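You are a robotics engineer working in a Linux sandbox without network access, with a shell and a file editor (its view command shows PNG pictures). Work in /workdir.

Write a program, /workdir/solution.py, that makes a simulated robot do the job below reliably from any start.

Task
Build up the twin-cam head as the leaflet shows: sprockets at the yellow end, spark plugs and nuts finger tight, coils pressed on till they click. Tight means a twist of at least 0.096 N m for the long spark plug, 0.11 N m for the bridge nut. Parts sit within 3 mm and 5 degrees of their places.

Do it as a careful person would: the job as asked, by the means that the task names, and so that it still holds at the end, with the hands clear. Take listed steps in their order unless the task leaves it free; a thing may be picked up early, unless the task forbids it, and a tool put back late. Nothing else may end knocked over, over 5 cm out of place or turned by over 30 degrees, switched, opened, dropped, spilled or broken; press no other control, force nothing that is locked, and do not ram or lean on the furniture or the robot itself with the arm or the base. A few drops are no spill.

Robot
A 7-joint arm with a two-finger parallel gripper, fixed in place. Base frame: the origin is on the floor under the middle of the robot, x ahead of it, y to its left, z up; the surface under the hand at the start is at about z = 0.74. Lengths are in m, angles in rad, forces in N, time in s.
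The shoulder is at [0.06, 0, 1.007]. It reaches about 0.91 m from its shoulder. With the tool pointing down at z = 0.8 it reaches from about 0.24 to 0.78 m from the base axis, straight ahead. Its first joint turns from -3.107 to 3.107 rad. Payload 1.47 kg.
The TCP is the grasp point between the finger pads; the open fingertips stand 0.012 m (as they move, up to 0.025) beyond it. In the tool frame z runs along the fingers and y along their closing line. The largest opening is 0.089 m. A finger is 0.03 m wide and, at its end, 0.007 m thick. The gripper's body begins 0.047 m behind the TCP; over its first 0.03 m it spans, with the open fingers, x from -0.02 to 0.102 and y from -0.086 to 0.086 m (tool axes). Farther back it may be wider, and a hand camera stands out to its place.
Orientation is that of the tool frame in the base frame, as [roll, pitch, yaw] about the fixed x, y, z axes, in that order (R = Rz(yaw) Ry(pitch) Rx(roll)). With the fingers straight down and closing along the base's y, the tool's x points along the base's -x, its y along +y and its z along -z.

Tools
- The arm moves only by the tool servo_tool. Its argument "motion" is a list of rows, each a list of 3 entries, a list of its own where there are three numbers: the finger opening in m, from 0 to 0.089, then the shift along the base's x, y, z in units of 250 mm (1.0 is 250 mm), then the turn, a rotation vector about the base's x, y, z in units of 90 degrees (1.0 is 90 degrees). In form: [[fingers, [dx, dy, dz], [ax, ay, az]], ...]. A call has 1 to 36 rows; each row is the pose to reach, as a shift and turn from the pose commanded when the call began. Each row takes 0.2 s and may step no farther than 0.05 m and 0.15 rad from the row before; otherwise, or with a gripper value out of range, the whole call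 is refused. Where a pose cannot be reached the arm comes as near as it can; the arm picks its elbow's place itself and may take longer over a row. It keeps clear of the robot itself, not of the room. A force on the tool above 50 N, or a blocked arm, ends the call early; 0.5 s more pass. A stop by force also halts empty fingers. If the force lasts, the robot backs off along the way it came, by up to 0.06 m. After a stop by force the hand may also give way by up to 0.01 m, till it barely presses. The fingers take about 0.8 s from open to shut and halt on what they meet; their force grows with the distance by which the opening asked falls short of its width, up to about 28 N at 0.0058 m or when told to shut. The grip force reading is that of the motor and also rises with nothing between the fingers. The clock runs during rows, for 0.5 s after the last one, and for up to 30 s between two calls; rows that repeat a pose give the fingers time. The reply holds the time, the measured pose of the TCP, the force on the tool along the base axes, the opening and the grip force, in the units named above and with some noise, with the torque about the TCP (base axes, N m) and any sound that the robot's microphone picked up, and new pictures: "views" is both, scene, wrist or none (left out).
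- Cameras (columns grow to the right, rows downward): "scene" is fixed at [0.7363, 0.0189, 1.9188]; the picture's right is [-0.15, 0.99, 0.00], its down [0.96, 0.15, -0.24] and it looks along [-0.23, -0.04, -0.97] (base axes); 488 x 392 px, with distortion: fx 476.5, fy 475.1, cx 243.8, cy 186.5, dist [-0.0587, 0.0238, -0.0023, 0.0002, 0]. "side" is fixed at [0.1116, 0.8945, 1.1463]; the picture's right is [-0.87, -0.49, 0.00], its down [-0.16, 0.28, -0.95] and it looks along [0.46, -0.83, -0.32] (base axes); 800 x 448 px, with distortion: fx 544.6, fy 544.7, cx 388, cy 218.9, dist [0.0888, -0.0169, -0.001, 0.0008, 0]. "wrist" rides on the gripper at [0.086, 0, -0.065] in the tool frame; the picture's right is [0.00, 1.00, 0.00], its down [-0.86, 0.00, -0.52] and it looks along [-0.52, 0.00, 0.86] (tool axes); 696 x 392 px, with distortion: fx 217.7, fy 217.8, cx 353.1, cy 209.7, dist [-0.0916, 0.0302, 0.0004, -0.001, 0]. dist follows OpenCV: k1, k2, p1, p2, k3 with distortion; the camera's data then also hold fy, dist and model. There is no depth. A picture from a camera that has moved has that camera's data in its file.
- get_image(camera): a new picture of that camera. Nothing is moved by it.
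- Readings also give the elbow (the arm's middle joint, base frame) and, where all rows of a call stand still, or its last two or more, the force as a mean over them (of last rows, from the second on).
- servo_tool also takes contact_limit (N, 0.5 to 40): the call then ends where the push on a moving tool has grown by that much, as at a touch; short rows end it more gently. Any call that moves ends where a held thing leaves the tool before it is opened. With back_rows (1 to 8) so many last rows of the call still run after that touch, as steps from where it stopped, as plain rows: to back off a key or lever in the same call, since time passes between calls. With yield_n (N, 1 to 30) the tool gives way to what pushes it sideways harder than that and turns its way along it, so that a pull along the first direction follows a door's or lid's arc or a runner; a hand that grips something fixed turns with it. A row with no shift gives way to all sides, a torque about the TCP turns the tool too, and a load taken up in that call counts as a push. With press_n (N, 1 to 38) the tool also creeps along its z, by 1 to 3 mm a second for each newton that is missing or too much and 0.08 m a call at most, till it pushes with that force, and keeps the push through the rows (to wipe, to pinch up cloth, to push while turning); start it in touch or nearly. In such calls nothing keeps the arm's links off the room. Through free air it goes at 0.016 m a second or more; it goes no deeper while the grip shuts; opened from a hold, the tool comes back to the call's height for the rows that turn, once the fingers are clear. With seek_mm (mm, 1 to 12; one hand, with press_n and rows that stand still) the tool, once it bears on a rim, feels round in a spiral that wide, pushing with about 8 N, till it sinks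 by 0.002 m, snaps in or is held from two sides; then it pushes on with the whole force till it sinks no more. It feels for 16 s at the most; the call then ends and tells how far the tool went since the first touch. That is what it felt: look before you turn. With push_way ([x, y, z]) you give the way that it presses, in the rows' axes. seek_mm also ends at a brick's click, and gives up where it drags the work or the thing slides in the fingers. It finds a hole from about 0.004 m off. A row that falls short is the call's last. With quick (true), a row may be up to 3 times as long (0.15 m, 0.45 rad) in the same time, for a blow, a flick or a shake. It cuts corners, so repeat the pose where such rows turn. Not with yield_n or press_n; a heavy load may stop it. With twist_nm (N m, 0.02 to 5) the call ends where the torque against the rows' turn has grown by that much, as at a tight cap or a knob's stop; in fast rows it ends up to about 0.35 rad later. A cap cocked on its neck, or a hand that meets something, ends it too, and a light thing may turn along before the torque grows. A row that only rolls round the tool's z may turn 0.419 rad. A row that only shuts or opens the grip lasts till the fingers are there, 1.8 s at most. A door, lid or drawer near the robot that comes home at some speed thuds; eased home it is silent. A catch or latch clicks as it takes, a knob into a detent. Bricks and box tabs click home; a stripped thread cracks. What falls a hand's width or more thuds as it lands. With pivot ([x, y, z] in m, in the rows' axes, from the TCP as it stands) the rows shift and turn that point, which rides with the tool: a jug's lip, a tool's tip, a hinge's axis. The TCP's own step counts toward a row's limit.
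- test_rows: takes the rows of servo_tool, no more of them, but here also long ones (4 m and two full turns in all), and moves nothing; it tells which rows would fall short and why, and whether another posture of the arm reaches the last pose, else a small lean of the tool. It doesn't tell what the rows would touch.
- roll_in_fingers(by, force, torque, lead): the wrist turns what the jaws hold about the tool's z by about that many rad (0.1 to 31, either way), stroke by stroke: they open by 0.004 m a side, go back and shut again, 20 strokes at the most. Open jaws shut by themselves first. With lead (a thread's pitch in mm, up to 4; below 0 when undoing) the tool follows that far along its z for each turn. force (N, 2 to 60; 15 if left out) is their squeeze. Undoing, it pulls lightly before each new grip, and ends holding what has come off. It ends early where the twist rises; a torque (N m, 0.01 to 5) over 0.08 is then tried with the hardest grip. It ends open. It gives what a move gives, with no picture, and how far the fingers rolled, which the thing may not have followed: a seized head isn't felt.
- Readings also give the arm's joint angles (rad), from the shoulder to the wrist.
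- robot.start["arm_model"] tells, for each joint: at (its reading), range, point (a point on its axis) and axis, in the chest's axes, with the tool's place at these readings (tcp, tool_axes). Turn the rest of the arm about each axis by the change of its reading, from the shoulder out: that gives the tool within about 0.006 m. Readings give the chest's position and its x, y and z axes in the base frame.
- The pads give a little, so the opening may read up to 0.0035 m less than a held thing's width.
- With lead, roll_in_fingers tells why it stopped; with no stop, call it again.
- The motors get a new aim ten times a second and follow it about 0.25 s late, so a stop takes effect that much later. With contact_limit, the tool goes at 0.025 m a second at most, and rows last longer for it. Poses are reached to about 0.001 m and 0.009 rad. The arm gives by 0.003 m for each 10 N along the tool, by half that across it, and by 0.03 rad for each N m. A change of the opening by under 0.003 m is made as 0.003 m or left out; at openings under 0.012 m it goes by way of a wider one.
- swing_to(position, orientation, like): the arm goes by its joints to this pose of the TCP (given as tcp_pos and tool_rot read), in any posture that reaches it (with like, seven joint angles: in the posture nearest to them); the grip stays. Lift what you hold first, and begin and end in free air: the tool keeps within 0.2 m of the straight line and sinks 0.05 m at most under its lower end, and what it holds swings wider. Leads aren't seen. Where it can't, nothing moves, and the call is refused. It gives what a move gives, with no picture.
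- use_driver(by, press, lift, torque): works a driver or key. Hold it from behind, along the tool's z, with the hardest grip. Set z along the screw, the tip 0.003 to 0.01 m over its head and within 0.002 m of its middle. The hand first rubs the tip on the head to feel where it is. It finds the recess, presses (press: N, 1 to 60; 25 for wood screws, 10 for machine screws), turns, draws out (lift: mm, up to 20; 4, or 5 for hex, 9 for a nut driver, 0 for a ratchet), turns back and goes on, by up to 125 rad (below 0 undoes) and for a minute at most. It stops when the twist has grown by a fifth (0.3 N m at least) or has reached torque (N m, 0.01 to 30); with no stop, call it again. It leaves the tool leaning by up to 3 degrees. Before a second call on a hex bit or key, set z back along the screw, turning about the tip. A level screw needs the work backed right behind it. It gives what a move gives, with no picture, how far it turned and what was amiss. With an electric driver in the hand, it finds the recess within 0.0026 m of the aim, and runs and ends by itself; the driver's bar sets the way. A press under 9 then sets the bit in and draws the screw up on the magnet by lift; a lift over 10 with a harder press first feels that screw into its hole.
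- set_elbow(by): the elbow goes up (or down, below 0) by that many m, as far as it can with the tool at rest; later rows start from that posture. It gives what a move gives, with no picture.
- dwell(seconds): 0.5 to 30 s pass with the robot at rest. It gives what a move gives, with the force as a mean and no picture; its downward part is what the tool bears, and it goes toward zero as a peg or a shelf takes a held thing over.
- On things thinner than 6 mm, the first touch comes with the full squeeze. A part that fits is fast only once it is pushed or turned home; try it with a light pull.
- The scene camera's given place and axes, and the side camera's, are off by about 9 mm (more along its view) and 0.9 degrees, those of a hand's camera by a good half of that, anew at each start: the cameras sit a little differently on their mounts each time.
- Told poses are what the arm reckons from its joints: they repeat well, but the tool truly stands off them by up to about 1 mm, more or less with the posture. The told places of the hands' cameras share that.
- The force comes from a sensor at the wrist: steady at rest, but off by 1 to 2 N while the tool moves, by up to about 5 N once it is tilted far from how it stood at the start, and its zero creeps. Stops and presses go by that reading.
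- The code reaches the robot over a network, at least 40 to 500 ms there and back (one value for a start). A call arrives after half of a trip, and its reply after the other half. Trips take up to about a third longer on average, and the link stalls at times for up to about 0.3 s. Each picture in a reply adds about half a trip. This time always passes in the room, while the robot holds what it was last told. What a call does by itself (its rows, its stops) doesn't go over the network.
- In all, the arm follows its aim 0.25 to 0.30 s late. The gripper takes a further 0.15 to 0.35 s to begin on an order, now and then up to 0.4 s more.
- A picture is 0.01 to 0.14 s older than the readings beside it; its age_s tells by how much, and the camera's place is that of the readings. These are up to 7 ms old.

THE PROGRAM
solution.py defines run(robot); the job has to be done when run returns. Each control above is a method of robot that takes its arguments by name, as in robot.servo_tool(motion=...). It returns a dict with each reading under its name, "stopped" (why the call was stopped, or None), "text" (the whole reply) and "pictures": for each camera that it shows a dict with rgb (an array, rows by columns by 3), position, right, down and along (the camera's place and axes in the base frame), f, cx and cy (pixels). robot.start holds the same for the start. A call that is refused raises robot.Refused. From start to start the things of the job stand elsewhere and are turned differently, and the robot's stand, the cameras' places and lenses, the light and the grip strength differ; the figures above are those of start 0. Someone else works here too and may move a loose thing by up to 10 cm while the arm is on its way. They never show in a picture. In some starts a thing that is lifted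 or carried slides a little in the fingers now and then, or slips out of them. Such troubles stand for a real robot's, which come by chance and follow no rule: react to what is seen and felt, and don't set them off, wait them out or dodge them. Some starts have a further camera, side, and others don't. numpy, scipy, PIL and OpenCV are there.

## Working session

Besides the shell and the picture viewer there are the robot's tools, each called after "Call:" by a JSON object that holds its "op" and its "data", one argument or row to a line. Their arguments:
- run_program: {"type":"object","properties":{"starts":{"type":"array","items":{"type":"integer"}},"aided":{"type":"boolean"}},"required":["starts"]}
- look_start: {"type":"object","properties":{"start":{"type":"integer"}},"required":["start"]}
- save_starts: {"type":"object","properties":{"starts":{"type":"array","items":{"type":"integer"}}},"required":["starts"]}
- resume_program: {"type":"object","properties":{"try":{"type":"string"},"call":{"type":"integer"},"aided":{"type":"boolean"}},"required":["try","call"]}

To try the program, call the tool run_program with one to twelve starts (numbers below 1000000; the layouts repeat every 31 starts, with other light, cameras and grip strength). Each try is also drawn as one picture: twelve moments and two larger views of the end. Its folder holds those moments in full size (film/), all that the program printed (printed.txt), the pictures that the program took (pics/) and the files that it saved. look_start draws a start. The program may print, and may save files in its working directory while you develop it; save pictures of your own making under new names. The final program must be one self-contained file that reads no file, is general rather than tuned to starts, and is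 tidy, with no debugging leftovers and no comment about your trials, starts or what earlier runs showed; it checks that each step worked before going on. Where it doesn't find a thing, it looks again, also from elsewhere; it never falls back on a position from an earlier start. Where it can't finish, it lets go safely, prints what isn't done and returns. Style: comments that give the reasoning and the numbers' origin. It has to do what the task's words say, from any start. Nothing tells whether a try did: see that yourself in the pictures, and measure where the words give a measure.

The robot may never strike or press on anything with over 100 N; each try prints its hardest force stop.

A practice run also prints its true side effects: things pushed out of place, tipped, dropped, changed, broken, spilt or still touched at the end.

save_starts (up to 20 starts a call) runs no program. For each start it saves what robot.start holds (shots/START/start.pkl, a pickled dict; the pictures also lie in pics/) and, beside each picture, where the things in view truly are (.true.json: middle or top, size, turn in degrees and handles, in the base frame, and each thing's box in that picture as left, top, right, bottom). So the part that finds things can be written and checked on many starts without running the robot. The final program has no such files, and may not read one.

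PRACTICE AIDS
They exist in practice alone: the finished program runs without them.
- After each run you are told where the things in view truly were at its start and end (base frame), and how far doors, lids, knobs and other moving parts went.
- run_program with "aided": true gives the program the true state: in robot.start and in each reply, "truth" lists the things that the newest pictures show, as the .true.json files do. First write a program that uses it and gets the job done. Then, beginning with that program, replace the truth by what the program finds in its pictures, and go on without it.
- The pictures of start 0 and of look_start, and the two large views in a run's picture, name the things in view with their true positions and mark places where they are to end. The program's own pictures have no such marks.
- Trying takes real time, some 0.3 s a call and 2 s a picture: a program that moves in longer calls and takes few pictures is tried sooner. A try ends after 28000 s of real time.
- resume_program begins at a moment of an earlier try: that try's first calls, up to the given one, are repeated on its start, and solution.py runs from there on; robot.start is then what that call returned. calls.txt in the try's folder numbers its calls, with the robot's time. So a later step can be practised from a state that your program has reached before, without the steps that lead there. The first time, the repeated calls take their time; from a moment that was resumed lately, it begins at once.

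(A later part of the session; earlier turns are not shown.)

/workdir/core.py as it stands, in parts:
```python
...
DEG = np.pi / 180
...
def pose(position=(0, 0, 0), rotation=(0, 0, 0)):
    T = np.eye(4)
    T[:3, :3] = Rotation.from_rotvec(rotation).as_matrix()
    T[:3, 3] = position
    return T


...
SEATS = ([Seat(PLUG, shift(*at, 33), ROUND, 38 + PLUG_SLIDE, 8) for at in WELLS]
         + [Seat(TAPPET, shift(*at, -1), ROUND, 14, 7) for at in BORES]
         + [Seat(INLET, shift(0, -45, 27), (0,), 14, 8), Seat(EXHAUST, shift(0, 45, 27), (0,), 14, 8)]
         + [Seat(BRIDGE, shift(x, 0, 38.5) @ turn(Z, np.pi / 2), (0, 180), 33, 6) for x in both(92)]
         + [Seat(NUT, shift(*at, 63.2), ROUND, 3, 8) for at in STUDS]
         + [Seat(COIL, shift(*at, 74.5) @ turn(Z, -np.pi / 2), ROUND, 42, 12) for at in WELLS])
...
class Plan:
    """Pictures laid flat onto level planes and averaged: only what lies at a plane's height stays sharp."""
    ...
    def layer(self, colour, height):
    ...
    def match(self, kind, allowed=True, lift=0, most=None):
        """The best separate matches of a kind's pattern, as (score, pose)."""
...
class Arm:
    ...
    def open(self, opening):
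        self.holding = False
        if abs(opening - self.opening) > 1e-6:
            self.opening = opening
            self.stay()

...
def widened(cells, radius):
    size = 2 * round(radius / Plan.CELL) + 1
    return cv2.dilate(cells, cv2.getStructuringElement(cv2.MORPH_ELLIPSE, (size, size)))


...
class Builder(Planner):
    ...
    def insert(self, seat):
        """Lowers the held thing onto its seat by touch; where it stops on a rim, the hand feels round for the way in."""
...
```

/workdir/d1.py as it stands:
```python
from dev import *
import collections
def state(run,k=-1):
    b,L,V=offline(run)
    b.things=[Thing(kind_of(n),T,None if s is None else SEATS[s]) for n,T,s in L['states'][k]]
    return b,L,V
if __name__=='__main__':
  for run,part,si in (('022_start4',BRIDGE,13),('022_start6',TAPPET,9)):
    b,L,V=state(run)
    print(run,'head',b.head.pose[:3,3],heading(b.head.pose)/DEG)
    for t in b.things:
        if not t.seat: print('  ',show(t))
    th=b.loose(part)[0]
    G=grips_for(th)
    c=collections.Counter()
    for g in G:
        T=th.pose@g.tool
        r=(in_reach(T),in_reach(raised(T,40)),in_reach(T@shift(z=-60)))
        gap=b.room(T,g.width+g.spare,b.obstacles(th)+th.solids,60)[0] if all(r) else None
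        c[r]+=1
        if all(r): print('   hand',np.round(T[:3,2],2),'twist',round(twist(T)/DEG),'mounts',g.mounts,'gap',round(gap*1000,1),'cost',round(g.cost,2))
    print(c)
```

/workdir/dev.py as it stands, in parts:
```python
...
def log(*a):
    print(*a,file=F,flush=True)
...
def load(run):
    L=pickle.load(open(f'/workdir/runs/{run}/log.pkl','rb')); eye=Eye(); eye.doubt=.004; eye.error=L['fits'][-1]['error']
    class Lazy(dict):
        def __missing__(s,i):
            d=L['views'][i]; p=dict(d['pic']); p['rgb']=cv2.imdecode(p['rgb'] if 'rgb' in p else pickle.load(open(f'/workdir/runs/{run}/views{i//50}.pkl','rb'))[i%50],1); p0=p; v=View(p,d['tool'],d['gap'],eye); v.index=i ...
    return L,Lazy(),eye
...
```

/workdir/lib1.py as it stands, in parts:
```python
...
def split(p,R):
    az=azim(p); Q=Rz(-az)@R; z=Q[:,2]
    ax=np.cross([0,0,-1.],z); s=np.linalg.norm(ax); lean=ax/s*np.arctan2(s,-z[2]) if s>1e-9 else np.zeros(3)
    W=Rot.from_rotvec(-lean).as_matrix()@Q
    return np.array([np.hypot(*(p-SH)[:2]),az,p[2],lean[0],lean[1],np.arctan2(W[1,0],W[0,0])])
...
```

Call:
{"op": "run_program", "data": {
  "starts": [18,20,49,51,42,35],
  "aided": true
}}

```text
start 18: the program ran to its end; ended at 2130 s after 910 calls; force stops 0; side effects: none; picture: runs/026_start18/film.png
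truly, at the start (base frame, m): bucket tappet middle [0.467, 0.177, 0.753], turned -106.0 degrees; bucket tappet middle [0.619, -0.199, 0.753], turned 91.0 degrees; bucket tappet middle [0.4, 0.054, 0.753], turned 58.0 degrees; bucket tappet middle [0.346, 0.223, 0.753], turned 178.0 degrees; bucket tappet middle [0.758, -0.037, 0.753], turned 76.0 degrees; bucket tappet middle [0.554, 0.185, 0.753], turned -113.0 degrees; bucket tappet middle [0.274, 0.017, 0.753], turned -106.0 degrees; bucket tappet middle [0.318, -0.207, 0.753], turned 41.0 degrees; inlet camshaft middle [0.453, -0.569, 0.783], turned -101.0 degrees; exhaust camshaft middle [0.543, -0.578, 0.783], turned -101.0 degrees; cam bridge middle [0.261, -0.244, 0.752], turned 177.0 degrees; cam bridge middle [0.384, -0.059, 0.752], turned -70.0 degrees; long spark plug middle [0.289, -0.517, 0.788], turned -80.0 degrees; long spark plug middle [0.299, -0.576, 0.788], turned -80.0 degrees; pencil coil middle [0.272, -0.728, 0.754], turned -61.0 degrees; pencil coil middle [0.364, -0.753, 0.76], turned -40.0 degrees
truly, at the end (base frame, m): bucket tappet middle [0.425, -0.242, 0.819], turned 149.0 degrees; bucket tappet middle [0.515, -0.278, 0.819], turned 104.0 degrees; bucket tappet middle [0.425, -0.322, 0.819], turned -17.0 degrees; bucket tappet middle [0.425, -0.358, 0.819], turned 28.0 degrees; bucket tappet middle [0.515, -0.323, 0.819], turned 77.0 degrees; bucket tappet middle [0.515, -0.242, 0.819], turned 127.0 degrees; bucket tappet middle [0.515, -0.359, 0.819], turned 177.0 degrees; bucket tappet middle [0.425, -0.278, 0.819], turned 24.0 degrees; inlet camshaft middle [0.425, -0.319, 0.847], turned -90.0 degrees; exhaust camshaft middle [0.515, -0.31, 0.847], turned -90.0 degrees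; cam bridge middle [0.47, -0.392, 0.86], turned -90.0 degrees; cam bridge middle [0.47, -0.208, 0.86], turned -90.0 degrees; long spark plug middle [0.47, -0.26, 0.848], turned -40.0 degrees; long spark plug middle [0.47, -0.34, 0.848], turned -59.0 degrees; pencil coil middle [0.463, -0.26, 0.894], turned -90.0 degrees; pencil coil middle [0.463, -0.34, 0.894], turned -90.0 degrees
spark plug: it slipped out of the fingers
tappet: the tappet is not where it was expected
bridge: it slipped out of the fingers
The head is built up.

start 20: the program ran to its end; ended at 3629 s after 1440 calls; force stops 0; side effects: none; picture: runs/026_start20/film.png
truly, at the start (base frame, m): bucket tappet middle [0.637, 0.357, 0.753], turned 149.0 degrees; bucket tappet middle [0.667, -0.065, 0.753], turned 145.0 degrees; bucket tappet middle [0.333, 0.134, 0.753], turned -157.0 degrees; bucket tappet middle [0.493, 0.178, 0.753], turned -169.0 degrees; bucket tappet middle [0.338, 0.248, 0.753], turned 0.0 degrees; bucket tappet middle [0.672, 0.055, 0.753], turned -15.0 degrees; bucket tappet middle [0.343, -0.115, 0.753], turned -55.0 degrees; bucket tappet middle [0.536, 0.065, 0.753], turned 159.0 degrees; inlet camshaft middle [0.535, -0.431, 0.783], turned -93.0 degrees; exhaust camshaft middle [0.71, -0.452, 0.768], turned 140.0 degrees; cam bridge middle [0.394, 0.077, 0.752], turned -82.0 degrees; cam bridge middle [0.441, 0.423, 0.752], turned -65.0 degrees; long spark plug middle [0.417, -0.311, 0.788], turned -93.0 degrees; long spark plug middle [0.413, -0.371, 0.788], turned -93.0 degrees; pencil coil middle [0.362, -0.505, 0.761], turned -149.0 degrees; pencil coil middle [0.46, -0.568, 0.754], turned 62.0 degrees
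truly, at the end (base frame, m): bucket tappet middle [0.475, -0.158, 0.819], turned 14.0 degrees; bucket tappet middle [0.565, -0.078, 0.819], turned 90.0 degrees; bucket tappet middle [0.565, -0.043, 0.819], turned -112.0 degrees; bucket tappet middle [0.475, -0.042, 0.819], turned 100.0 degrees; bucket tappet middle [0.565, -0.158, 0.819], turned -144.0 degrees; bucket tappet middle [0.565, -0.122, 0.819], turned -60.0 degrees; bucket tappet middle [0.475, -0.078, 0.819], turned -56.0 degrees; bucket tappet middle [0.475, -0.122, 0.819], turned 84.0 degrees; inlet camshaft middle [0.475, -0.118, 0.847], turned -90.0 degrees; exhaust camshaft middle [0.565, -0.11, 0.847], turned -90.0 degrees; cam bridge middle [0.521, -0.192, 0.86], turned -90.0 degrees; cam bridge middle [0.52, -0.008, 0.86], turned -90.0 degrees; long spark plug middle [0.52, -0.06, 0.848], turned -42.0 degrees; long spark plug middle [0.52, -0.14, 0.848], turned -57.0 degrees; pencil coil middle [0.513, -0.06, 0.894], turned -90.0 degrees; pencil coil middle [0.513, -0.14, 0.894], turned -90.0 degrees
tappet: the tappet is not where it was expected
tappet: it slipped out of the fingers
tappet: it slipped out of the fingers
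bridge: it slipped out of the fingers
bridge: it slipped out of the fingers
nut: it slipped out of the fingers
nut: it slipped out of the fingers
The head is built up.

start 49: the program ran to its end; ended at 2024 s after 858 calls; force stops 0; side effects: none; picture: runs/026_start49/film.png
truly, at the start (base frame, m): bucket tappet middle [0.467, 0.178, 0.753], turned -106.0 degrees; bucket tappet middle [0.619, -0.199, 0.753], turned 91.0 degrees; bucket tappet middle [0.4, 0.055, 0.753], turned 58.0 degrees; bucket tappet middle [0.346, 0.223, 0.753], turned 178.0 degrees; bucket tappet middle [0.758, -0.037, 0.753], turned 76.0 degrees; bucket tappet middle [0.554, 0.185, 0.753], turned -113.0 degrees; bucket tappet middle [0.274, 0.017, 0.753], turned -106.0 degrees; bucket tappet middle [0.318, -0.207, 0.753], turned 41.0 degrees; inlet camshaft middle [0.454, -0.569, 0.783], turned -101.0 degrees; exhaust camshaft middle [0.544, -0.578, 0.783], turned -101.0 degrees; cam bridge middle [0.261, -0.244, 0.752], turned 177.0 degrees; cam bridge middle [0.384, -0.059, 0.752], turned -70.0 degrees; long spark plug middle [0.289, -0.517, 0.788], turned -80.0 degrees; long spark plug middle [0.3, -0.576, 0.788], turned -80.0 degrees; pencil coil middle [0.272, -0.728, 0.754], turned -61.0 degrees; pencil coil middle [0.364, -0.753, 0.76], turned -40.0 degrees
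truly, at the end (base frame, m): bucket tappet middle [0.425, -0.242, 0.819], turned 149.0 degrees; bucket tappet middle [0.515, -0.278, 0.819], turned 105.0 degrees; bucket tappet middle [0.425, -0.322, 0.819], turned -3.0 degrees; bucket tappet middle [0.425, -0.358, 0.819], turned 28.0 degrees; bucket tappet middle [0.515, -0.322, 0.819], turned 76.0 degrees; bucket tappet middle [0.515, -0.242, 0.819], turned 127.0 degrees; bucket tappet middle [0.515, -0.358, 0.819], turned -179.0 degrees; bucket tappet middle [0.425, -0.278, 0.819], turned 56.0 degrees; inlet camshaft middle [0.425, -0.319, 0.847], turned -90.0 degrees; exhaust camshaft middle [0.515, -0.31, 0.847], turned -90.0 degrees; cam bridge middle [0.47, -0.393, 0.86], turned -90.0 degrees; cam bridge middle [0.469, -0.208, 0.86], turned -90.0 degrees; long spark plug middle [0.47, -0.26, 0.848], turned -44.0 degrees; long spark plug middle [0.47, -0.34, 0.848], turned -59.0 degrees; pencil coil middle [0.464, -0.26, 0.894], turned -90.0 degrees; pencil coil middle [0.463, -0.34, 0.894], turned -90.0 degrees
nut: the nut is not where it was expected
The head is built up.

start 51: the program ran to its end; ended at 1963 s after 855 calls; force stops 0; side effects: none; picture: runs/026_start51/film.png
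truly, at the start (base frame, m): bucket tappet middle [0.637, 0.357, 0.753], turned 149.0 degrees; bucket tappet middle [0.667, -0.065, 0.753], turned 145.0 degrees; bucket tappet middle [0.333, 0.134, 0.753], turned -157.0 degrees; bucket tappet middle [0.493, 0.178, 0.753], turned -169.0 degrees; bucket tappet middle [0.338, 0.248, 0.753], turned 0.0 degrees; bucket tappet middle [0.672, 0.055, 0.753], turned -15.0 degrees; bucket tappet middle [0.343, -0.115, 0.753], turned -55.0 degrees; bucket tappet middle [0.536, 0.065, 0.753], turned 159.0 degrees; inlet camshaft middle [0.535, -0.431, 0.783], turned -93.0 degrees; exhaust camshaft middle [0.71, -0.452, 0.768], turned 140.0 degrees; cam bridge middle [0.394, 0.077, 0.752], turned -82.0 degrees; cam bridge middle [0.441, 0.423, 0.752], turned -65.0 degrees; long spark plug middle [0.417, -0.311, 0.788], turned -93.0 degrees; long spark plug middle [0.413, -0.371, 0.788], turned -93.0 degrees; pencil coil middle [0.362, -0.505, 0.761], turned -149.0 degrees; pencil coil middle [0.46, -0.568, 0.754], turned 62.0 degrees
truly, at the end (base frame, m): bucket tappet middle [0.565, -0.158, 0.819], turned 44.0 degrees; bucket tappet middle [0.565, -0.078, 0.819], turned 98.0 degrees; bucket tappet middle [0.565, -0.042, 0.819], turned -112.0 degrees; bucket tappet middle [0.475, -0.042, 0.819], turned 101.0 degrees; bucket tappet middle [0.475, -0.158, 0.819], turned -150.0 degrees; bucket tappet middle [0.565, -0.122, 0.819], turned -59.0 degrees; bucket tappet middle [0.475, -0.078, 0.819], turned -30.0 degrees; bucket tappet middle [0.475, -0.122, 0.819], turned 99.0 degrees; inlet camshaft middle [0.475, -0.118, 0.847], turned -90.0 degrees; exhaust camshaft middle [0.565, -0.11, 0.847], turned -90.0 degrees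; cam bridge middle [0.52, -0.008, 0.86], turned -90.0 degrees; cam bridge middle [0.52, -0.192, 0.86], turned -90.0 degrees; long spark plug middle [0.52, -0.06, 0.848], turned -42.0 degrees; long spark plug middle [0.52, -0.14, 0.848], turned -56.0 degrees; pencil coil middle [0.514, -0.06, 0.894], turned -91.0 degrees; pencil coil middle [0.513, -0.14, 0.894], turned -90.0 degrees
nut: the nut is not where it was expected
The head is built up.

start 42: the program ran to its end; ended at 2845 s after 1290 calls; force stops 0; side effects: none; picture: runs/026_start42/film.png
truly, at the start (base frame, m): bucket tappet middle [0.387, 0.416, 0.753], turned -146.0 degrees; bucket tappet middle [0.531, 0.478, 0.753], turned -105.0 degrees; bucket tappet middle [0.441, 0.387, 0.753], turned 115.0 degrees; bucket tappet middle [0.648, 0.105, 0.753], turned -98.0 degrees; bucket tappet middle [0.688, -0.017, 0.753], turned -131.0 degrees; bucket tappet middle [0.417, 0.322, 0.753], turned -29.0 degrees; bucket tappet middle [0.403, 0.081, 0.753], turned -129.0 degrees; bucket tappet middle [0.708, 0.272, 0.753], turned 136.0 degrees; inlet camshaft middle [0.538, -0.338, 0.783], turned -77.0 degrees; exhaust camshaft middle [0.691, -0.361, 0.768], turned -60.0 degrees; cam bridge middle [0.383, 0.178, 0.752], turned -74.0 degrees; cam bridge middle [0.432, 0.257, 0.752], turned -90.0 degrees; long spark plug middle [0.364, -0.088, 0.788], turned -84.0 degrees; long spark plug middle [0.37, -0.148, 0.788], turned -84.0 degrees; pencil coil middle [0.306, -0.228, 0.759], turned -180.0 degrees; pencil coil middle [0.351, -0.475, 0.754], turned -175.0 degrees
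truly, at the end (base frame, m): bucket tappet middle [0.475, -0.058, 0.819], turned -118.0 degrees; bucket tappet middle [0.565, -0.058, 0.819], turned 120.0 degrees; bucket tappet middle [0.565, 0.058, 0.819], turned 145.0 degrees; bucket tappet middle [0.565, 0.022, 0.819], turned -83.0 degrees; bucket tappet middle [0.475, -0.022, 0.819], turned -86.0 degrees; bucket tappet middle [0.475, 0.057, 0.819], turned -152.0 degrees; bucket tappet middle [0.475, 0.022, 0.819], turned 64.0 degrees; bucket tappet middle [0.565, -0.022, 0.819], turned 106.0 degrees; inlet camshaft middle [0.475, -0.019, 0.847], turned -90.0 degrees; exhaust camshaft middle [0.565, -0.01, 0.847], turned -90.0 degrees; cam bridge middle [0.52, 0.092, 0.86], turned -90.0 degrees; cam bridge middle [0.52, -0.092, 0.86], turned -90.0 degrees; long spark plug middle [0.52, -0.04, 0.848], turned -112.0 degrees; long spark plug middle [0.52, 0.04, 0.848], turned -48.0 degrees; pencil coil middle [0.306, -0.228, 0.759], turned -180.0 degrees; pencil coil middle [0.351, -0.475, 0.754], turned -175.0 degrees
spark plug: it slipped out of the fingers
spark plug: the fingers touched something beside the spark plug
spark plug: the fingers touched something beside the spark plug
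spark plug: the fingers touched something beside the spark plug
spark plug: the fingers touched something beside the spark plug
spark plug: the fingers touched something beside the spark plug
tappet: the tappet is not where it was expected
tappet: it slipped out of the fingers
tappet: it slipped out of the fingers
nut: the nut is not where it was expected
no nut is to be seen
Not done: nut, coil, coil

start 35: the program ran to its end; ended at 2152 s after 956 calls; force stops 0; side effects: none; picture: runs/026_start35/film.png
truly, at the start (base frame, m): bucket tappet middle [0.564, 0.4, 0.753], turned -121.0 degrees; bucket tappet middle [0.659, 0.561, 0.753], turned -10.0 degrees; bucket tappet middle [0.446, 0.311, 0.753], turned -122.0 degrees; bucket tappet middle [0.741, 0.065, 0.753], turned 95.0 degrees; bucket tappet middle [0.449, 0.486, 0.753], turned 126.0 degrees; bucket tappet middle [0.772, 0.005, 0.753], turned -152.0 degrees; bucket tappet middle [0.455, 0.134, 0.753], turned -122.0 degrees; bucket tappet middle [0.443, 0.048, 0.753], turned 158.0 degrees; inlet camshaft middle [0.658, -0.231, 0.783], turned -83.0 degrees; exhaust camshaft middle [0.746, -0.211, 0.783], turned -83.0 degrees; cam bridge middle [0.501, 0.256, 0.752], turned 174.0 degrees; cam bridge middle [0.545, 0.57, 0.752], turned 60.0 degrees; long spark plug middle [0.503, -0.14, 0.788], turned -89.0 degrees; long spark plug middle [0.504, -0.2, 0.788], turned -89.0 degrees; pencil coil middle [0.439, -0.24, 0.754], turned 99.0 degrees; pencil coil middle [0.497, -0.379, 0.76], turned -92.0 degrees
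truly, at the end (base frame, m): bucket tappet middle [0.575, 0.108, 0.819], turned 117.0 degrees; bucket tappet middle [0.665, -0.008, 0.819], turned -128.0 degrees; bucket tappet middle [0.665, 0.028, 0.819], turned -167.0 degrees; bucket tappet middle [0.665, 0.108, 0.819], turned 156.0 degrees; bucket tappet middle [0.575, 0.027, 0.819], turned -152.0 degrees; bucket tappet middle [0.575, 0.072, 0.819], turned 156.0 degrees; inlet camshaft middle [0.575, 0.032, 0.847], turned -90.0 degrees; exhaust camshaft middle [0.665, 0.04, 0.847], turned -90.0 degrees; cam bridge middle [0.62, 0.142, 0.86], turned 90.0 degrees; cam bridge middle [0.619, -0.043, 0.86], turned 90.0 degrees; long spark plug middle [0.62, 0.09, 0.848], turned -54.0 degrees; long spark plug middle [0.62, 0.01, 0.848], turned -52.0 degrees; pencil coil middle [0.613, 0.09, 0.894], turned -90.0 degrees; pencil coil middle [0.613, 0.01, 0.894], turned -89.0 degrees; bridge nut middle [0.689, 0.142, 0.876], turned -60.0 degrees; bridge nut middle [0.551, 0.142, 0.876], turned -117.0 degrees
tappet: it slipped out of the fingers
bridge: it slipped out of the fingers
The head is built up.
```

```bash
cd /workdir; f=runs/026_start42/log.txt; grep "^    nut\|^eye\|^    leaflet\|^    tray" $f | cut -c1-150; n=$(grep -n ">> fill 14" $f | cut -d: -f1); tail -n +$n $f | grep ">>\|found\|!!" | cut -c1-130 | grep -v "!! TROUBLE examine" | head -40; echo; grep -n ">> take\|found\|!!\|stop feel" $f | head -24 | cut -c1-170
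```

```text
eye [ 0.004   0.0037  0.0053 -0.0001 -0.0029  0.004 ] table 0.7408 head [ 0.5203 -0.0007  0.8208] -90.05
    leaflet [ 0.745  -0.016   0.7408] 1
    tray [0.5895 0.299  0.7408] 90
    nut [0.3156 0.4112 0.7468] 0
    nut [0.3711 0.3304 0.7468] 0
    nut [0.3104 0.475  0.7468] 0
    nut [0.4671 0.3069 0.7468] 0
>> fill 14 nut 1594
>> take NUT [0.4673 0.3065 0.7468] z[0. 0. 1.] x[1. 0. 0.] hand[ 0. -0. -1.] twist 7 mounts True 1601
>> fill 15 nut 1705
>> take NUT [0.3709 0.3306 0.7468] z[0. 0. 1.] x[1. 0. 0.] hand[ 0. -0. -1.] twist 2 mounts True 1713
>> fill 16 nut 1817
>> take NUT [0.3158 0.411  0.7468] z[0. 0. 1.] x[1. 0. 0.] hand[ 0. -0. -1.] twist -2 mounts True 1825
!! TROUBLE screw the nut is not where it was expected 1857
>> free_hand  1857
>> search nut F_NUT [ 0.4523 -0.0924  0.884 ] z[0. 0. 1.] x[-0.5  -0.87  0.  ] seat 16 1860
>> examine F_NUT [ 0.4523 -0.0924  0.8868] z[0. 0. 1.] x[-0.5  -0.87  0.  ] 1866
>> examine F_NUT [0.593  0.0298 0.8307] z[0. 0. 1.] x[0. 1. 0.] 1908
>> examine F_NUT [0.4908 0.1024 0.88  ] z[0. 0. 1.] x[-0.51  0.86  0.  ] 1928
>> examine F_NUT [ 0.5512 -0.0493  0.8465] z[0. 0. 1.] x[0.45 0.89 0.  ] 1947
>> examine NUT [ 0.7428 -0.0366  0.7828] z[0. 0. 1.] x[1. 0. 0.] 1971
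>> examine NUT [ 0.4903 -0.1076  0.7828] z[0. 0. 1.] x[1. 0. 0.] 1987
>> examine NUT [0.3653 0.1704 0.7468] z[0. 0. 1.] x[1. 0. 0.] 2009
>> examine NUT [0.693  0.6199 0.7468] z[0. 0. 1.] x[1. 0. 0.] 2070
>> examine NUT [0.665  0.6069 0.7828] z[0. 0. 1.] x[1. 0. 0.] 2083
>> examine NUT [ 0.4285 -0.1476  0.7588] z[0. 0. 1.] x[1. 0. 0.] 2102
>> examine F_NUT [0.5923 0.0551 0.8327] z[0. 0. 1.] x[0. 1. 0.] 2132
>> examine F_NUT [ 0.552  -0.013   0.8406] z[0. 0. 1.] x[0.45 0.89 0.  ] 2150
>> examine NUT [ 0.4032 -0.0893  0.7828] z[0. 0. 1.] x[1. 0. 0.] 2235
>> examine NUT [ 0.4332 -0.0883  0.7468] z[0. 0. 1.] x[1. 0. 0.] 2258
>> examine NUT [0.3782 0.0737 0.7468] z[0. 0. 1.] x[1. 0. 0.] 2296
>> take NUT [0.3105 0.4749 0.7467] z[0. 0. 1.] x[1. 0. 0.] hand[ 0. -0. -1.] twist 2 mounts True 2325
>> fill 17 nut 2534
>> search nut  2534
>> examine NUT [0.6926 0.6202 0.7468] z[0. 0. 1.] x[1. 0. 0.] 2579
>> examine NUT [0.6646 0.6067 0.7828] z[0. 0. 1.] x[1. 0. 0.] 2592
>> examine NUT [0.4166 0.1312 0.7468] z[0. 0. 1.] x[1. 0. 0.] 2610
>> examine F_NUT [0.5923 0.038  0.8327] z[0. 0. 1.] x[0. 1. 0.] 2640
>> examine F_NUT [ 0.5136 -0.0353  0.8544] z[0. 0. 1.] x[0.32 0.95 0.  ] 2659
>> examine F_NUT [0.5532 0.0438 0.8445] z[0. 0. 1.] x[-0.24  0.97  0.  ] 2680
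>> examine NUT [ 0.4204 -0.0855  0.7588] z[0. 0. 1.] x[1. 0. 0.] 2764
>> examine NUT [ 0.3999 -0.0765  0.7828] z[0. 0. 1.] x[1. 0. 0.] 2793
>> examine NUT [0.3779 0.074  0.7468] z[0. 0. 1.] x[1. 0. 0.] 2818
!! TROUBLE bring no nut is to be seen 2841
>> free_hand  2841

50:>> take PLUG [ 0.3646 -0.089   0.7888] z[0.   0.01 1.  ] x[ 1.  0. -0.] hand[-0.   -0.01 -1.  ] twist 14 mounts True 95
57:!! TROUBLE insert it slipped out of the fingers 114
66:!! TROUBLE examine the spark plug is not where it was expected 137
77:   found F_PLUG [0.3649 0.0162 0.7482] z[-0.99 -0.11 -0.08] x[ 0.07  0.07 -1.  ] 0.81
80:>> take PLUG [ 0.3699 -0.1489  0.7888] z[0.   0.01 1.  ] x[ 1.  0. -0.] hand[-0.   -0.01 -1.  ] twist 4 mounts True 172
87:  stop feel 198 [0.5206, 0.0395, 0.8799] F [-0.1, -0.2, 0.4] g 0.0106 stopped in row 23: the force on the tool changed by as much as was asked; the commanded pose now 
110:   found F_PLUG [0.3647 0.0162 0.7479] z[-0.99 -0.11 -0.08] x[ 0.06  0.16 -0.99] 0.79
111:>> take F_PLUG [0.3647 0.0162 0.7479] z[-0.99 -0.11 -0.08] x[ 0.06  0.16 -0.99] hand[ 0.08  0.01 -1.  ] twist -3 mounts False 293
119:  stop feel 320 [0.3966, -0.383, 0.7711] F [0.1, 0.5, 0.6] g 0.0106 stopped in row 5: the force on the tool changed by as much as was asked; the commanded pose now li
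129:   found F_PLUG [ 0.4077 -0.3877  0.7483] z[-0.95  0.31 -0.08] x[ 0.06 -0.08 -1.  ] 0.81
130:>> take F_PLUG [ 0.4077 -0.3877  0.7483] z[-0.95  0.31 -0.08] x[ 0.06 -0.08 -1.  ] hand[ 0.07 -0.02 -1.  ] twist -31 mounts False 347
134:  stop feel 359 [0.396, -0.3796, 0.7693] F [0.2, 0.5, 0.7] g 0.0224 stopped in row 13: the force on the tool changed by as much as was asked; the commanded pose now l
135:!! TROUBLE take the fingers touched something beside the spark plug 359
146:   found F_PLUG [ 0.4074 -0.3875  0.7485] z[-0.95  0.31 -0.07] x[-0.07 -0.43 -0.9 ] 0.78
147:>> take F_PLUG [ 0.4074 -0.3875  0.7485] z[-0.95  0.31 -0.07] x[-0.07 -0.43 -0.9 ] hand[ 0.07 -0.02 -1.  ] twist 149 mounts False 379
151:  stop feel 398 [0.3956, -0.3797, 0.7691] F [0.3, 0.3, 0.8] g 0.0231 stopped in row 13: the force on the tool changed by as much as was asked; the commanded pose now 
152:!! TROUBLE take the fingers touched something beside the spark plug 398
162:   found F_PLUG [ 0.4076 -0.3876  0.7481] z[-0.95  0.3  -0.08] x[-0.17 -0.7  -0.7 ] 0.79
163:>> take F_PLUG [ 0.4076 -0.3876  0.7481] z[-0.95  0.3  -0.08] x[-0.17 -0.7  -0.7 ] hand[ 0.07 -0.02 -1.  ] twist -30 mounts False 424
171:  stop feel 446 [0.4192, -0.3901, 0.7701] F [-0.1, 0.5, 0.6] g 0.0191 stopped in row 5: the force on the tool changed by as much as was asked; the commanded pose now 
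180:   found F_PLUG [ 0.4074 -0.3867  0.7481] z[-0.95  0.3  -0.07] x[-0.21 -0.81 -0.55] 0.78
181:>> take F_PLUG [ 0.4074 -0.3867  0.7481] z[-0.95  0.3  -0.07] x[-0.21 -0.81 -0.55] hand[ 0.07 -0.02 -1.  ] twist -32 mounts False 478
185:  stop feel 489 [0.3923, -0.3862, 0.7689] F [-0.1, 0.4, 0.4] g 0.0228 stopped in row 13: the force on the tool changed by as much as was asked; the commanded pose now
186:!! TROUBLE take the fingers touched something beside the spark plug 489
```

```bash
cd /workdir; ls runs/026_start42/film | tail -5; python3 -c "
import cv2,glob
f=sorted(glob.glob('runs/026_start42/film/*'))
im=cv2.imread('runs/026_start42/film.png'); print(im.shape); h=im.shape[0]
cv2.imwrite('v/a.png',im[int(h*.55):])"
```

```text
07_1170s.png
08_1440s.png
09_1790s.png
10_2440s.png
11_2845s.png
(1000, 1280, 3)
```

View /workdir/v/a.png

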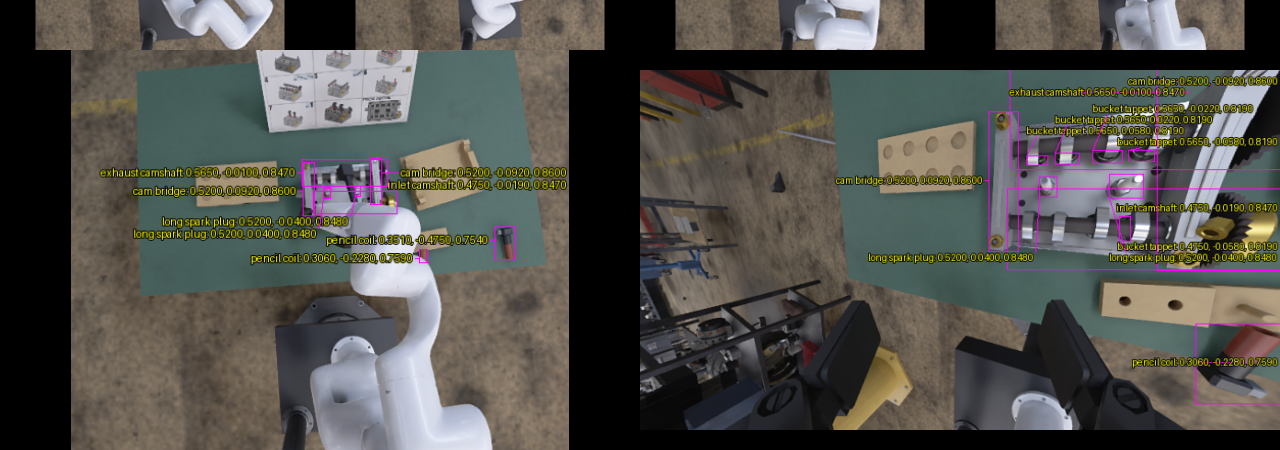

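```bash
cd /workdir; f=runs/026_start42/log.txt; n=$(grep -n ">> fill 16" $f | cut -d: -f1); tail -n +$n $f | head -22 | cut -c1-170 | sed 's/stopped in row.*//; s/ q \[.*//'; n=$(grep -n "2325$" $f | cut -d: -f1);  tail -n +$n $f | head -42 | grep -v "  look\|  fit"| cut -c1-150 | sed 's/stopped in row.*//'; grep -h "  shut .*gap 0.01[3-7]" runs/026*/log.txt | awk '{for(i=1;i<=NF;i++) if($i=="gap") printf "%s ",$(i+1)}'
```

```text
>> fill 16 nut 1817
  look 214 locate 1825 [0.2946 0.3765 0.8261]
  fit 379 locate nut [214] [0.3158 0.411  0.7468] d [ 0.2 -0.2 -0.1] [0. 0. 0.] share 0.94
>> take NUT [0.3158 0.411  0.7468] z[0. 0. 1.] x[1. 0. 0.] hand[ 0. -0. -1.] twist -2 mounts True 1825
  look 215 take 1830 [0.3161 0.4112 0.8307]
  fit 380 take nut [215] [0.316  0.4114 0.7467] d [ 0.2  0.5 -0.1] [0. 0. 0.] share 0.95
  fit 381 take nut [214, 215] [0.3158 0.4111 0.7465] d [ 0.   0.1 -0.2] [0. 0. 0.] share 0.96
   shut  [0.3167 0.4101 0.7713] gap 0.0132 F [0.5, -1.2, -0.1] T [0.18, 0.09, -0.02]  ['mean force: [0.46, -1.0, -0.13]']
  look 216 take 1840 [0.3159 0.4117 0.7848]
   grip [216] kept 0.92 best 1.0 gap 0.0132 
  look 217 carry 1849 [ 0.4509 -0.0921  0.9208]
   grip [217] kept 0.25 best 0.67 gap 0.0132 CHANGED [0.4 0.6 3.4] [0. 0. 0.]
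  stop feel 1852 [0.4526, -0.093, 0.9111] F [0.0, -1.2, 0.9] g 0.0132 
   insert  [ 0.4526 -0.093   0.911 ] gap 0.0211 F [0.3, -1.2, 0.1] T [0.2, 0.04, -0.02]  ['mean force: [0.34, -1.22, 0.25]']
  stop screw 1857 [0.4538, -0.0879, 0.9103] F [0.8, -1.0, 0.8] g 0.0 
!! TROUBLE screw the nut is not where it was expected 1857
>> free_hand  1857
>> search nut F_NUT [ 0.4523 -0.0924  0.884 ] z[0. 0. 1.] x[-0.5  -0.87  0.  ] seat 16 1860
  look 218 search 1866 [ 0.4389 -0.0545  0.9863]
>> examine F_NUT [ 0.4523 -0.0924  0.8868] z[0. 0. 1.] x[-0.5  -0.87  0.  ] 1866
  look 219 examine 1875 [ 0.431  -0.1887  0.8367]
  look 220 examine 1886 [ 0.3891 -0.1187  0.8974]
>> take NUT [0.3105 0.4749 0.7467] z[0. 0. 1.] x[1. 0. 0.] hand[ 0. -0. -1.] twist 2 mounts True 2325
   shut  [0.3108 0.475  0.7705] gap 0.0145 F [0.6, -0.6, -0.2] T [0.08, 0.1, -0.03]  ['mean force: [0.56, -0.71, -0.27]']
   grip [307] kept 1.0 best 1.0 gap 0.0145 
   grip [308] kept 0.6 best 0.67 gap 0.0145 
  stop feel 2350 [0.4512, -0.0925, 0.9079] F [0.9, -0.7, 0.0] g 0.0145 
   insert  [ 0.4512 -0.0924  0.9079] gap 0.0224 F [0.3, -0.9, -0.2] T [0.15, 0.03, -0.02]  ['mean force: [0.42, -0.65, -0.13]']
   stroke 2355 [0.453, -0.0886, 0.911] F [-2.6, -0.8, 7.8] T [0.04, 0.14, -0.02] g 0.0132 q7 1.892
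   stroke 2359 [0.4531, -0.0884, 0.9109] F [-2.4, 0.1, 6.6] T [0.08, 0.14, 0.0] g 0.0149 q7 1.885
   stroke 2363 [0.4529, -0.0888, 0.9107] F [-2.6, 0.7, 6.8] T [0.06, 0.06, 0.01] g 0.0132 q7 1.881
   stroke 2366 [0.455, -0.0848, 0.9106] F [3.0, 7.0, 4.5] T [0.22, -0.03, -0.02] g 0.0149 q7 1.869
   stroke 2371 [0.4534, -0.088, 0.9062] F [2.5, 2.2, -0.3] T [0.09, 0.03, -0.03] g 0.0149 q7 1.862
   stroke 2374 [0.4532, -0.0883, 0.9064] F [2.9, 1.2, -0.4] T [0.2, 0.11, -0.02] g 0.0149 q7 1.862
   stroke 2378 [0.4534, -0.0879, 0.9062] F [2.0, 1.5, -0.4] T [0.13, -0.05, -0.03] g 0.0149 q7 1.852
   stroke 2381 [0.4532, -0.0883, 0.9064] F [-0.1, 1.1, -0.3] T [0.06, -0.05, -0.02] g 0.0149 q7 1.862
   stroke 2384 [0.4531, -0.0883, 0.9062] F [0.8, 1.7, -0.3] T [0.14, -0.12, -0.03] g 0.0149 q7 1.857
   stroke 2388 [0.4529, -0.0888, 0.9061] F [0.7, -1.6, -0.2] T [0.15, 0.05, -0.03] g 0.0149 q7 1.854
   stroke 2391 [0.453, -0.0886, 0.9058] F [0.5, -0.5, 0.1] T [0.08, 0.07, -0.01] g 0.0149 q7 1.861
   stroke 2394 [0.453, -0.0885, 0.9056] F [0.2, -0.6, -0.5] T [0.08, -0.02, -0.04] g 0.0149 q7 1.857
   stroke 2398 [0.4531, -0.0884, 0.9052] F [0.3, -0.6, -0.3] T [0.08, 0.0, -0.04] g 0.0149 q7 1.855
   stroke 2402 [0.453, -0.0886, 0.9049] F [0.1, -0.5, -0.3] T [0.07, 0.04, -0.04] g 0.0149 q7 1.861
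   stroke 2405 [0.4529, -0.0888, 0.9048] F [-0.7, -1.2, -0.6] T [0.07, 0.07, -0.04] g 0.0149 q7 1.861
   stroke 2409 [0.4529, -0.089, 0.9043] F [-1.4, -1.4, -0.2] T [0.07, -0.01, -0.04] g 0.0149 q7 1.857
   stroke 2412 [0.453, -0.0888, 0.9041] F [-1.3, -1.2, -0.1] T [0.05, 0.04, -0.05] g 0.0149 q7 1.866
   stroke 2416 [0.4532, -0.0885, 0.9041] F [-0.1, 1.9, -0.4] T [0.11, -0.01, -0.05] g 0.0149 q7 1.861
   stroke 2419 [0.4531, -0.0884, 0.9035] F [-0.2, 0.1, -0.4] T [0.08, 0.02, -0.04] g 0.0149 q7 1.854
   stroke 2423 [0.4529, -0.0886, 0.9039] F [0.0, -0.8, -0.3] T [0.12, 0.0, -0.04] g 0.0149 q7 1.85
   stroke 2426 [0.4531, -0.0884, 0.9036] F [-0.2, 1.7, -0.3] T [0.15, -0.01, -0.04] g 0.0149 q7 1.862
   stroke 2430 [0.4529, -0.0889, 0.9032] F [-0.1, -1.1, -0.3] T [0.04, 0.05, -0.03] g 0.0149 q7 1.852
   stroke 2433 [0.4531, -0.0884, 0.903] F [0.2, 1.9, -0.1] T [0.13, 0.03, -0.05] g 0.0149 q7 1.845
   stroke 2437 [0.4532, -0.0885, 0.903] F [0.9, -1.0, -0.2] T [0.09, -0.07, -0.04] g 0.0145 q7 1.855
   stroke 2440 [0.4532, -0.0886, 0.9028] F [0.7, -0.2, -0.3] T [0.06, 0.1, -0.03] g 0.0145 q7 1.85
   stroke 2444 [0.4528, -0.0892, 0.9025] F [1.6, -1.0, -0.2] T [0.06, 0.07, -0.03] g 0.0132 q7 1.852
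   stroke 2448 [0.4531, -0.0886, 0.9027] F [1.6, 1.6, -0.3] T [0.08, 0.04, -0.03] g 0.0132 q7 1.855
   stroke 2451 [0.4529, -0.0889, 0.9024] F [0.2, -0.6, -0.5] T [0.07, 0.0, -0.05] g 0.0132 q7 1.85
   stroke 2455 [0.4529, -0.089, 0.9023] F [-0.1, -0.6, -0.1] T [0.07, 0.02, -0.04] g 0.0132 q7 1.855
   stroke 2458 [0.4531, -0.0887, 0.9019] F [0.5, -0.5, -0.6] T [0.07, 0.06, -0.03] g 0.0132 q7 1.848
   stroke 2461 [0.4531, -0.0888, 0.9011] F [-1.1, -0.9, -0.5] T [0.05, 0.1, -0.05] g 0.0132 q7 1.861
0.0178 0.0178 0.0178 0.0143 0.0133 0.0147 0.0179 0.0179 0.0179 0.0179 0.0144 0.0147 0.0131 0.0147 0.0157 0.0157 0.0147 0.0148 0.0148 0.013 0.0148 0.0135 0.0149 0.0145 0.0132 0.0145 0.0179 0.0179 0.0133 0.0148 0.0144 0.0144 0.0131 0.0148 0.0131 0.0148 
```

```bash
cd /workdir; cat > d18.py <<'E'
from dev import *
L,V,eye=load('026_start42')
ims=[cv2.resize(V[i].pic['rgb'][205:285,315:395],None,fx=4,fy=4,interpolation=cv2.INTER_CUBIC) for i in (216,217,308)]
cv2.imwrite('v/a.png',np.hstack(ims)[...,::-1])
E
python3 d18.py; python3 - <<'E'
import re,glob,numpy as np
# nut insert positions relative to seat
import sys; sys.path.insert(0,'/workdir')
from core import *
for f in sorted(glob.glob('/workdir/runs/02[456]*/log.txt')):
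    H=None; seat=None; out=[]
    for l in open(f):
        m=re.match(r'eye.*head \[(.*)\] (\S+)',l)
        if m: H=pose(np.array(m[1].split(),float),Z*float(m[2])*DEG)
        m=re.match(r'>> fill (\d+)',l)
        if m: seat=int(m[1]); ch=''
        if 'CHANGED' in l: ch='C'
        if "stay {'press_n': 8" in l: ch+='S'
        m=re.match(r'   insert  \[(.*?)\]',l)
        if m and 14<=seat<18:
            d=(np.array(m[1].split(),float)-(H@SEATS[seat].pose)[:3,3])*1000-(0,0,24); out.append('%.1f,%.1f,%.1f'%tuple(d)+ch)
        m=re.match(r'   screw .* T \[.*?\] (\S+)',l)
        if m and 14<=seat<18: out[-1]+='/%d'%float(m[1])
    print(f[14:-8],*out)
E
```

```text
024_start11 0.3,-0.1,-0.0/37 0.7,-0.4,0.2/37 0.4,-0.4,2.2/39 0.5,-0.4,0.7/37
024_start13 -0.5,-0.1,-0.7/37 -0.2,0.1,0.6/37 -0.0,-0.2,0.5/37 0.3,-0.2,-0.6/37
024_start14 -0.4,0.2,-0.3/37 0.6,-0.2,0.0/37 -0.5,-0.9,1.6S/40 -0.5,-0.4,-0.4/37
024_start15 -0.5,0.1,-0.5/37 -0.3,-0.0,-0.4/37 0.0,-0.3,-0.4/43 0.4,0.6,0.2/38
024_start16 0.4,0.1,0.0/38 -0.1,0.0,-0.3/37 -0.3,-0.3,0.1/37 0.9,-0.8,-0.5/37
024_start17
024_start18 0.5,-0.2,-0.6/37 0.8,0.1,-1.1
024_start19 0.1,0.3,-0.2/37 0.4,0.1,-0.1/37 -0.8,1.4,-0.9S/37 -0.0,-0.2,0.6/37
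025_start1 -0.2,0.2,-0.5/37 -0.5,-0.4,-0.8/37 -0.7,-0.2,0.5/37 -0.3,0.5,-0.0/37
025_start17 -0.2,0.2,0.7/37 -0.4,0.6,0.1/37 0.5,0.3,0.1/37 0.2,-0.1,-0.2/47
025_start18
025_start20 -0.2,0.1,-0.8/37 0.5,0.2,-0.1/38 -0.5,-0.1,0.1/37 -0.2,-0.3,0.1/37
026_start18 0.0,-0.2,-0.5/37 0.3,0.6,-1.9/37 0.3,0.3,-0.7/37 0.4,0.1,-0.6/38
026_start20 0.1,0.4,0.3/37 -0.2,-0.2,-0.5/38 0.3,-0.6,-0.2/38 0.3,-0.1,-1.0/38
026_start35 0.2,0.2,-0.2/38 0.3,-0.2,-0.3/37 0.9,-0.0,-0.7/38 -0.2,-0.5,1.7/38
026_start42 -0.1,0.5,0.5/37 -0.3,-0.2,0.0/37 0.9,-0.4,3.0C -0.5,0.2,-0.1C/40
026_start49 -0.5,0.3,-0.3/37 0.0,0.4,0.6/37 -0.1,-0.7,0.3/37 -0.8,-0.2,0.3/38
026_start51 0.3,0.1,0.6 0.1,-0.2,-0.4C/37 0.4,-0.3,-0.0/38 0.6,-0.8,0.8/37 0.0,0.2,0.6/37
```

View /workdir/v/a.png

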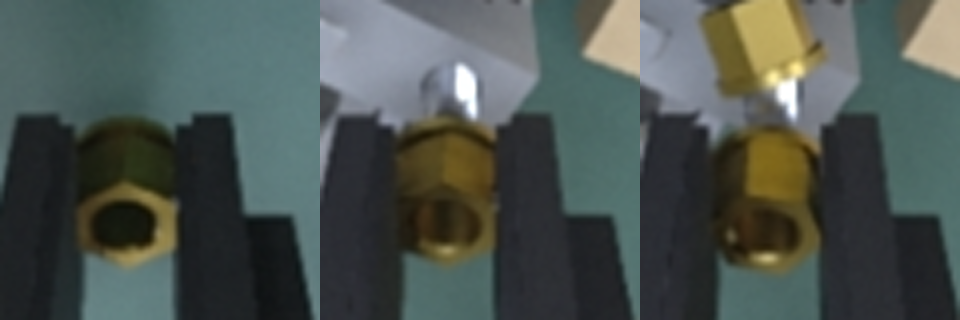

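```bash
cd /workdir; for r in 49 51; do grep -B7 -A8 "TROUBLE.*nut is not" runs/026_start$r/log.txt | grep -v "  look\|  fit" | head -14 | cut -c1-150 | sed 's/stopped in row.*//'; echo; done; grep "look_over" runs/026_start42/log.txt | grep "  look" | tail -6 | cut -c1-150; cat > d18.py <<'E'
from d1 import *
b,L,V=state('026_start42',15)
ids=[i for i,v in enumerate(L['views']) if v['who']=='look_over']; old=max(i for i in ids if i<214); new=min(i for i in ids if i>214)
centre=b.head.pose[:2,3]
plans = [Plan([v], b.table, centre - 0.16, centre + 0.16) for v in (V[old], V[new])]
change = 0
for colour in ("light", "blue"):
    o, n = (np.log(plan.layer(colour, DECK) + 0.05) for plan in plans)
    n -= np.median(n - o)
    change = np.maximum(change, np.maximum(n - widened(o, Plan.CELL), -widened(-o, Plan.CELL) - n))
ims=[cv2.resize(V[i].pic['rgb'][60:330,200:500],None,fx=1.5,fy=1.5)[...,::-1] for i in (old,new)]
ims.append(cv2.cvtColor(cv2.resize(np.uint8(np.clip(change*640,0,255))[::-1,::-1],(405,405)),cv2.COLOR_GRAY2BGR))
cv2.imwrite('v/a.png',np.hstack(ims))
E
python3 d18.py
```

```text
>> fill 17 nut 1350
>> examine NUT [ 0.4285 -0.7075  0.7469] z[0. 0. 1.] x[1. 0. 0.] 1360
!! TROUBLE examine the nut is not where it was expected 1370
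>> free_hand  1370
>> search nut NUT [ 0.4285 -0.7075  0.7469] z[0. 0. 1.] x[1. 0. 0.] 1370

   grip [116] kept 0.93 best 0.93 gap 0.0144 
   grip [117] kept 0.87 best 0.93 gap 0.0144 
  stop feel 969 [0.4512, -0.0078, 0.9085] F [0.8, 0.6, -0.6] g 0.0148 
   insert  [ 0.4512 -0.0076  0.9083] gap 0.0223 F [0.2, 0.1, 0.0] T [-0.01, 0.02, 0.0]  ['mean force: [0.49, 0.3, -0.3]']
   stroke 977 [0.4518, -0.0078, 0.9098] F [-0.8, 0.0, 6.7] T [-0.08, 0.1, 0.0] g 0.0 q7 2.646
!! TROUBLE screw the nut is not where it was expected 977
>> free_hand  977
>> search nut F_NUT [ 0.4512 -0.0078  0.8837] z[0. 0. 1.] x[ 0.87 -0.5   0.  ] seat 14 980
>> examine F_NUT [ 0.4512 -0.0078  0.8865] z[0. 0. 1.] x[ 0.87 -0.5   0.  ] 987
!! TROUBLE examine the nut is not where it was expected 999
>> examine F_NUT [ 0.4489 -0.0545  0.8285] z[0. 0. 1.] x[0.71 0.71 0.  ] 1006

  look 208 look_over 1705 [ 0.4798 -0.0002  0.9607] q [ 0.19 -0.48 -0.22  2.72 -0.25  0.35  0.18]
  look 213 look_over 1817 [ 0.4795 -0.0008  0.9609] q [-0.04 -0.47  0.04  2.73  0.05  0.34 -0.04]
  look 222 look_over 1906 [ 0.4805 -0.0006  0.9606] q [-0.   -0.47  0.    2.73  0.    0.33 -0.  ]
  look 270 look_over 2130 [ 0.4795 -0.001   0.9608] q [-0.   -0.47  0.    2.74  0.    0.33 -0.  ]
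  look 309 look_over 2534 [ 0.48   -0.0008  0.9599] q [ 0.16 -0.47 -0.19  2.73 -0.22  0.35  0.16]
  look 332 look_over 2638 [ 0.4791 -0.0005  0.9605] q [-0.28 -0.49  0.31  2.72  0.35  0.37 -0.25]
```

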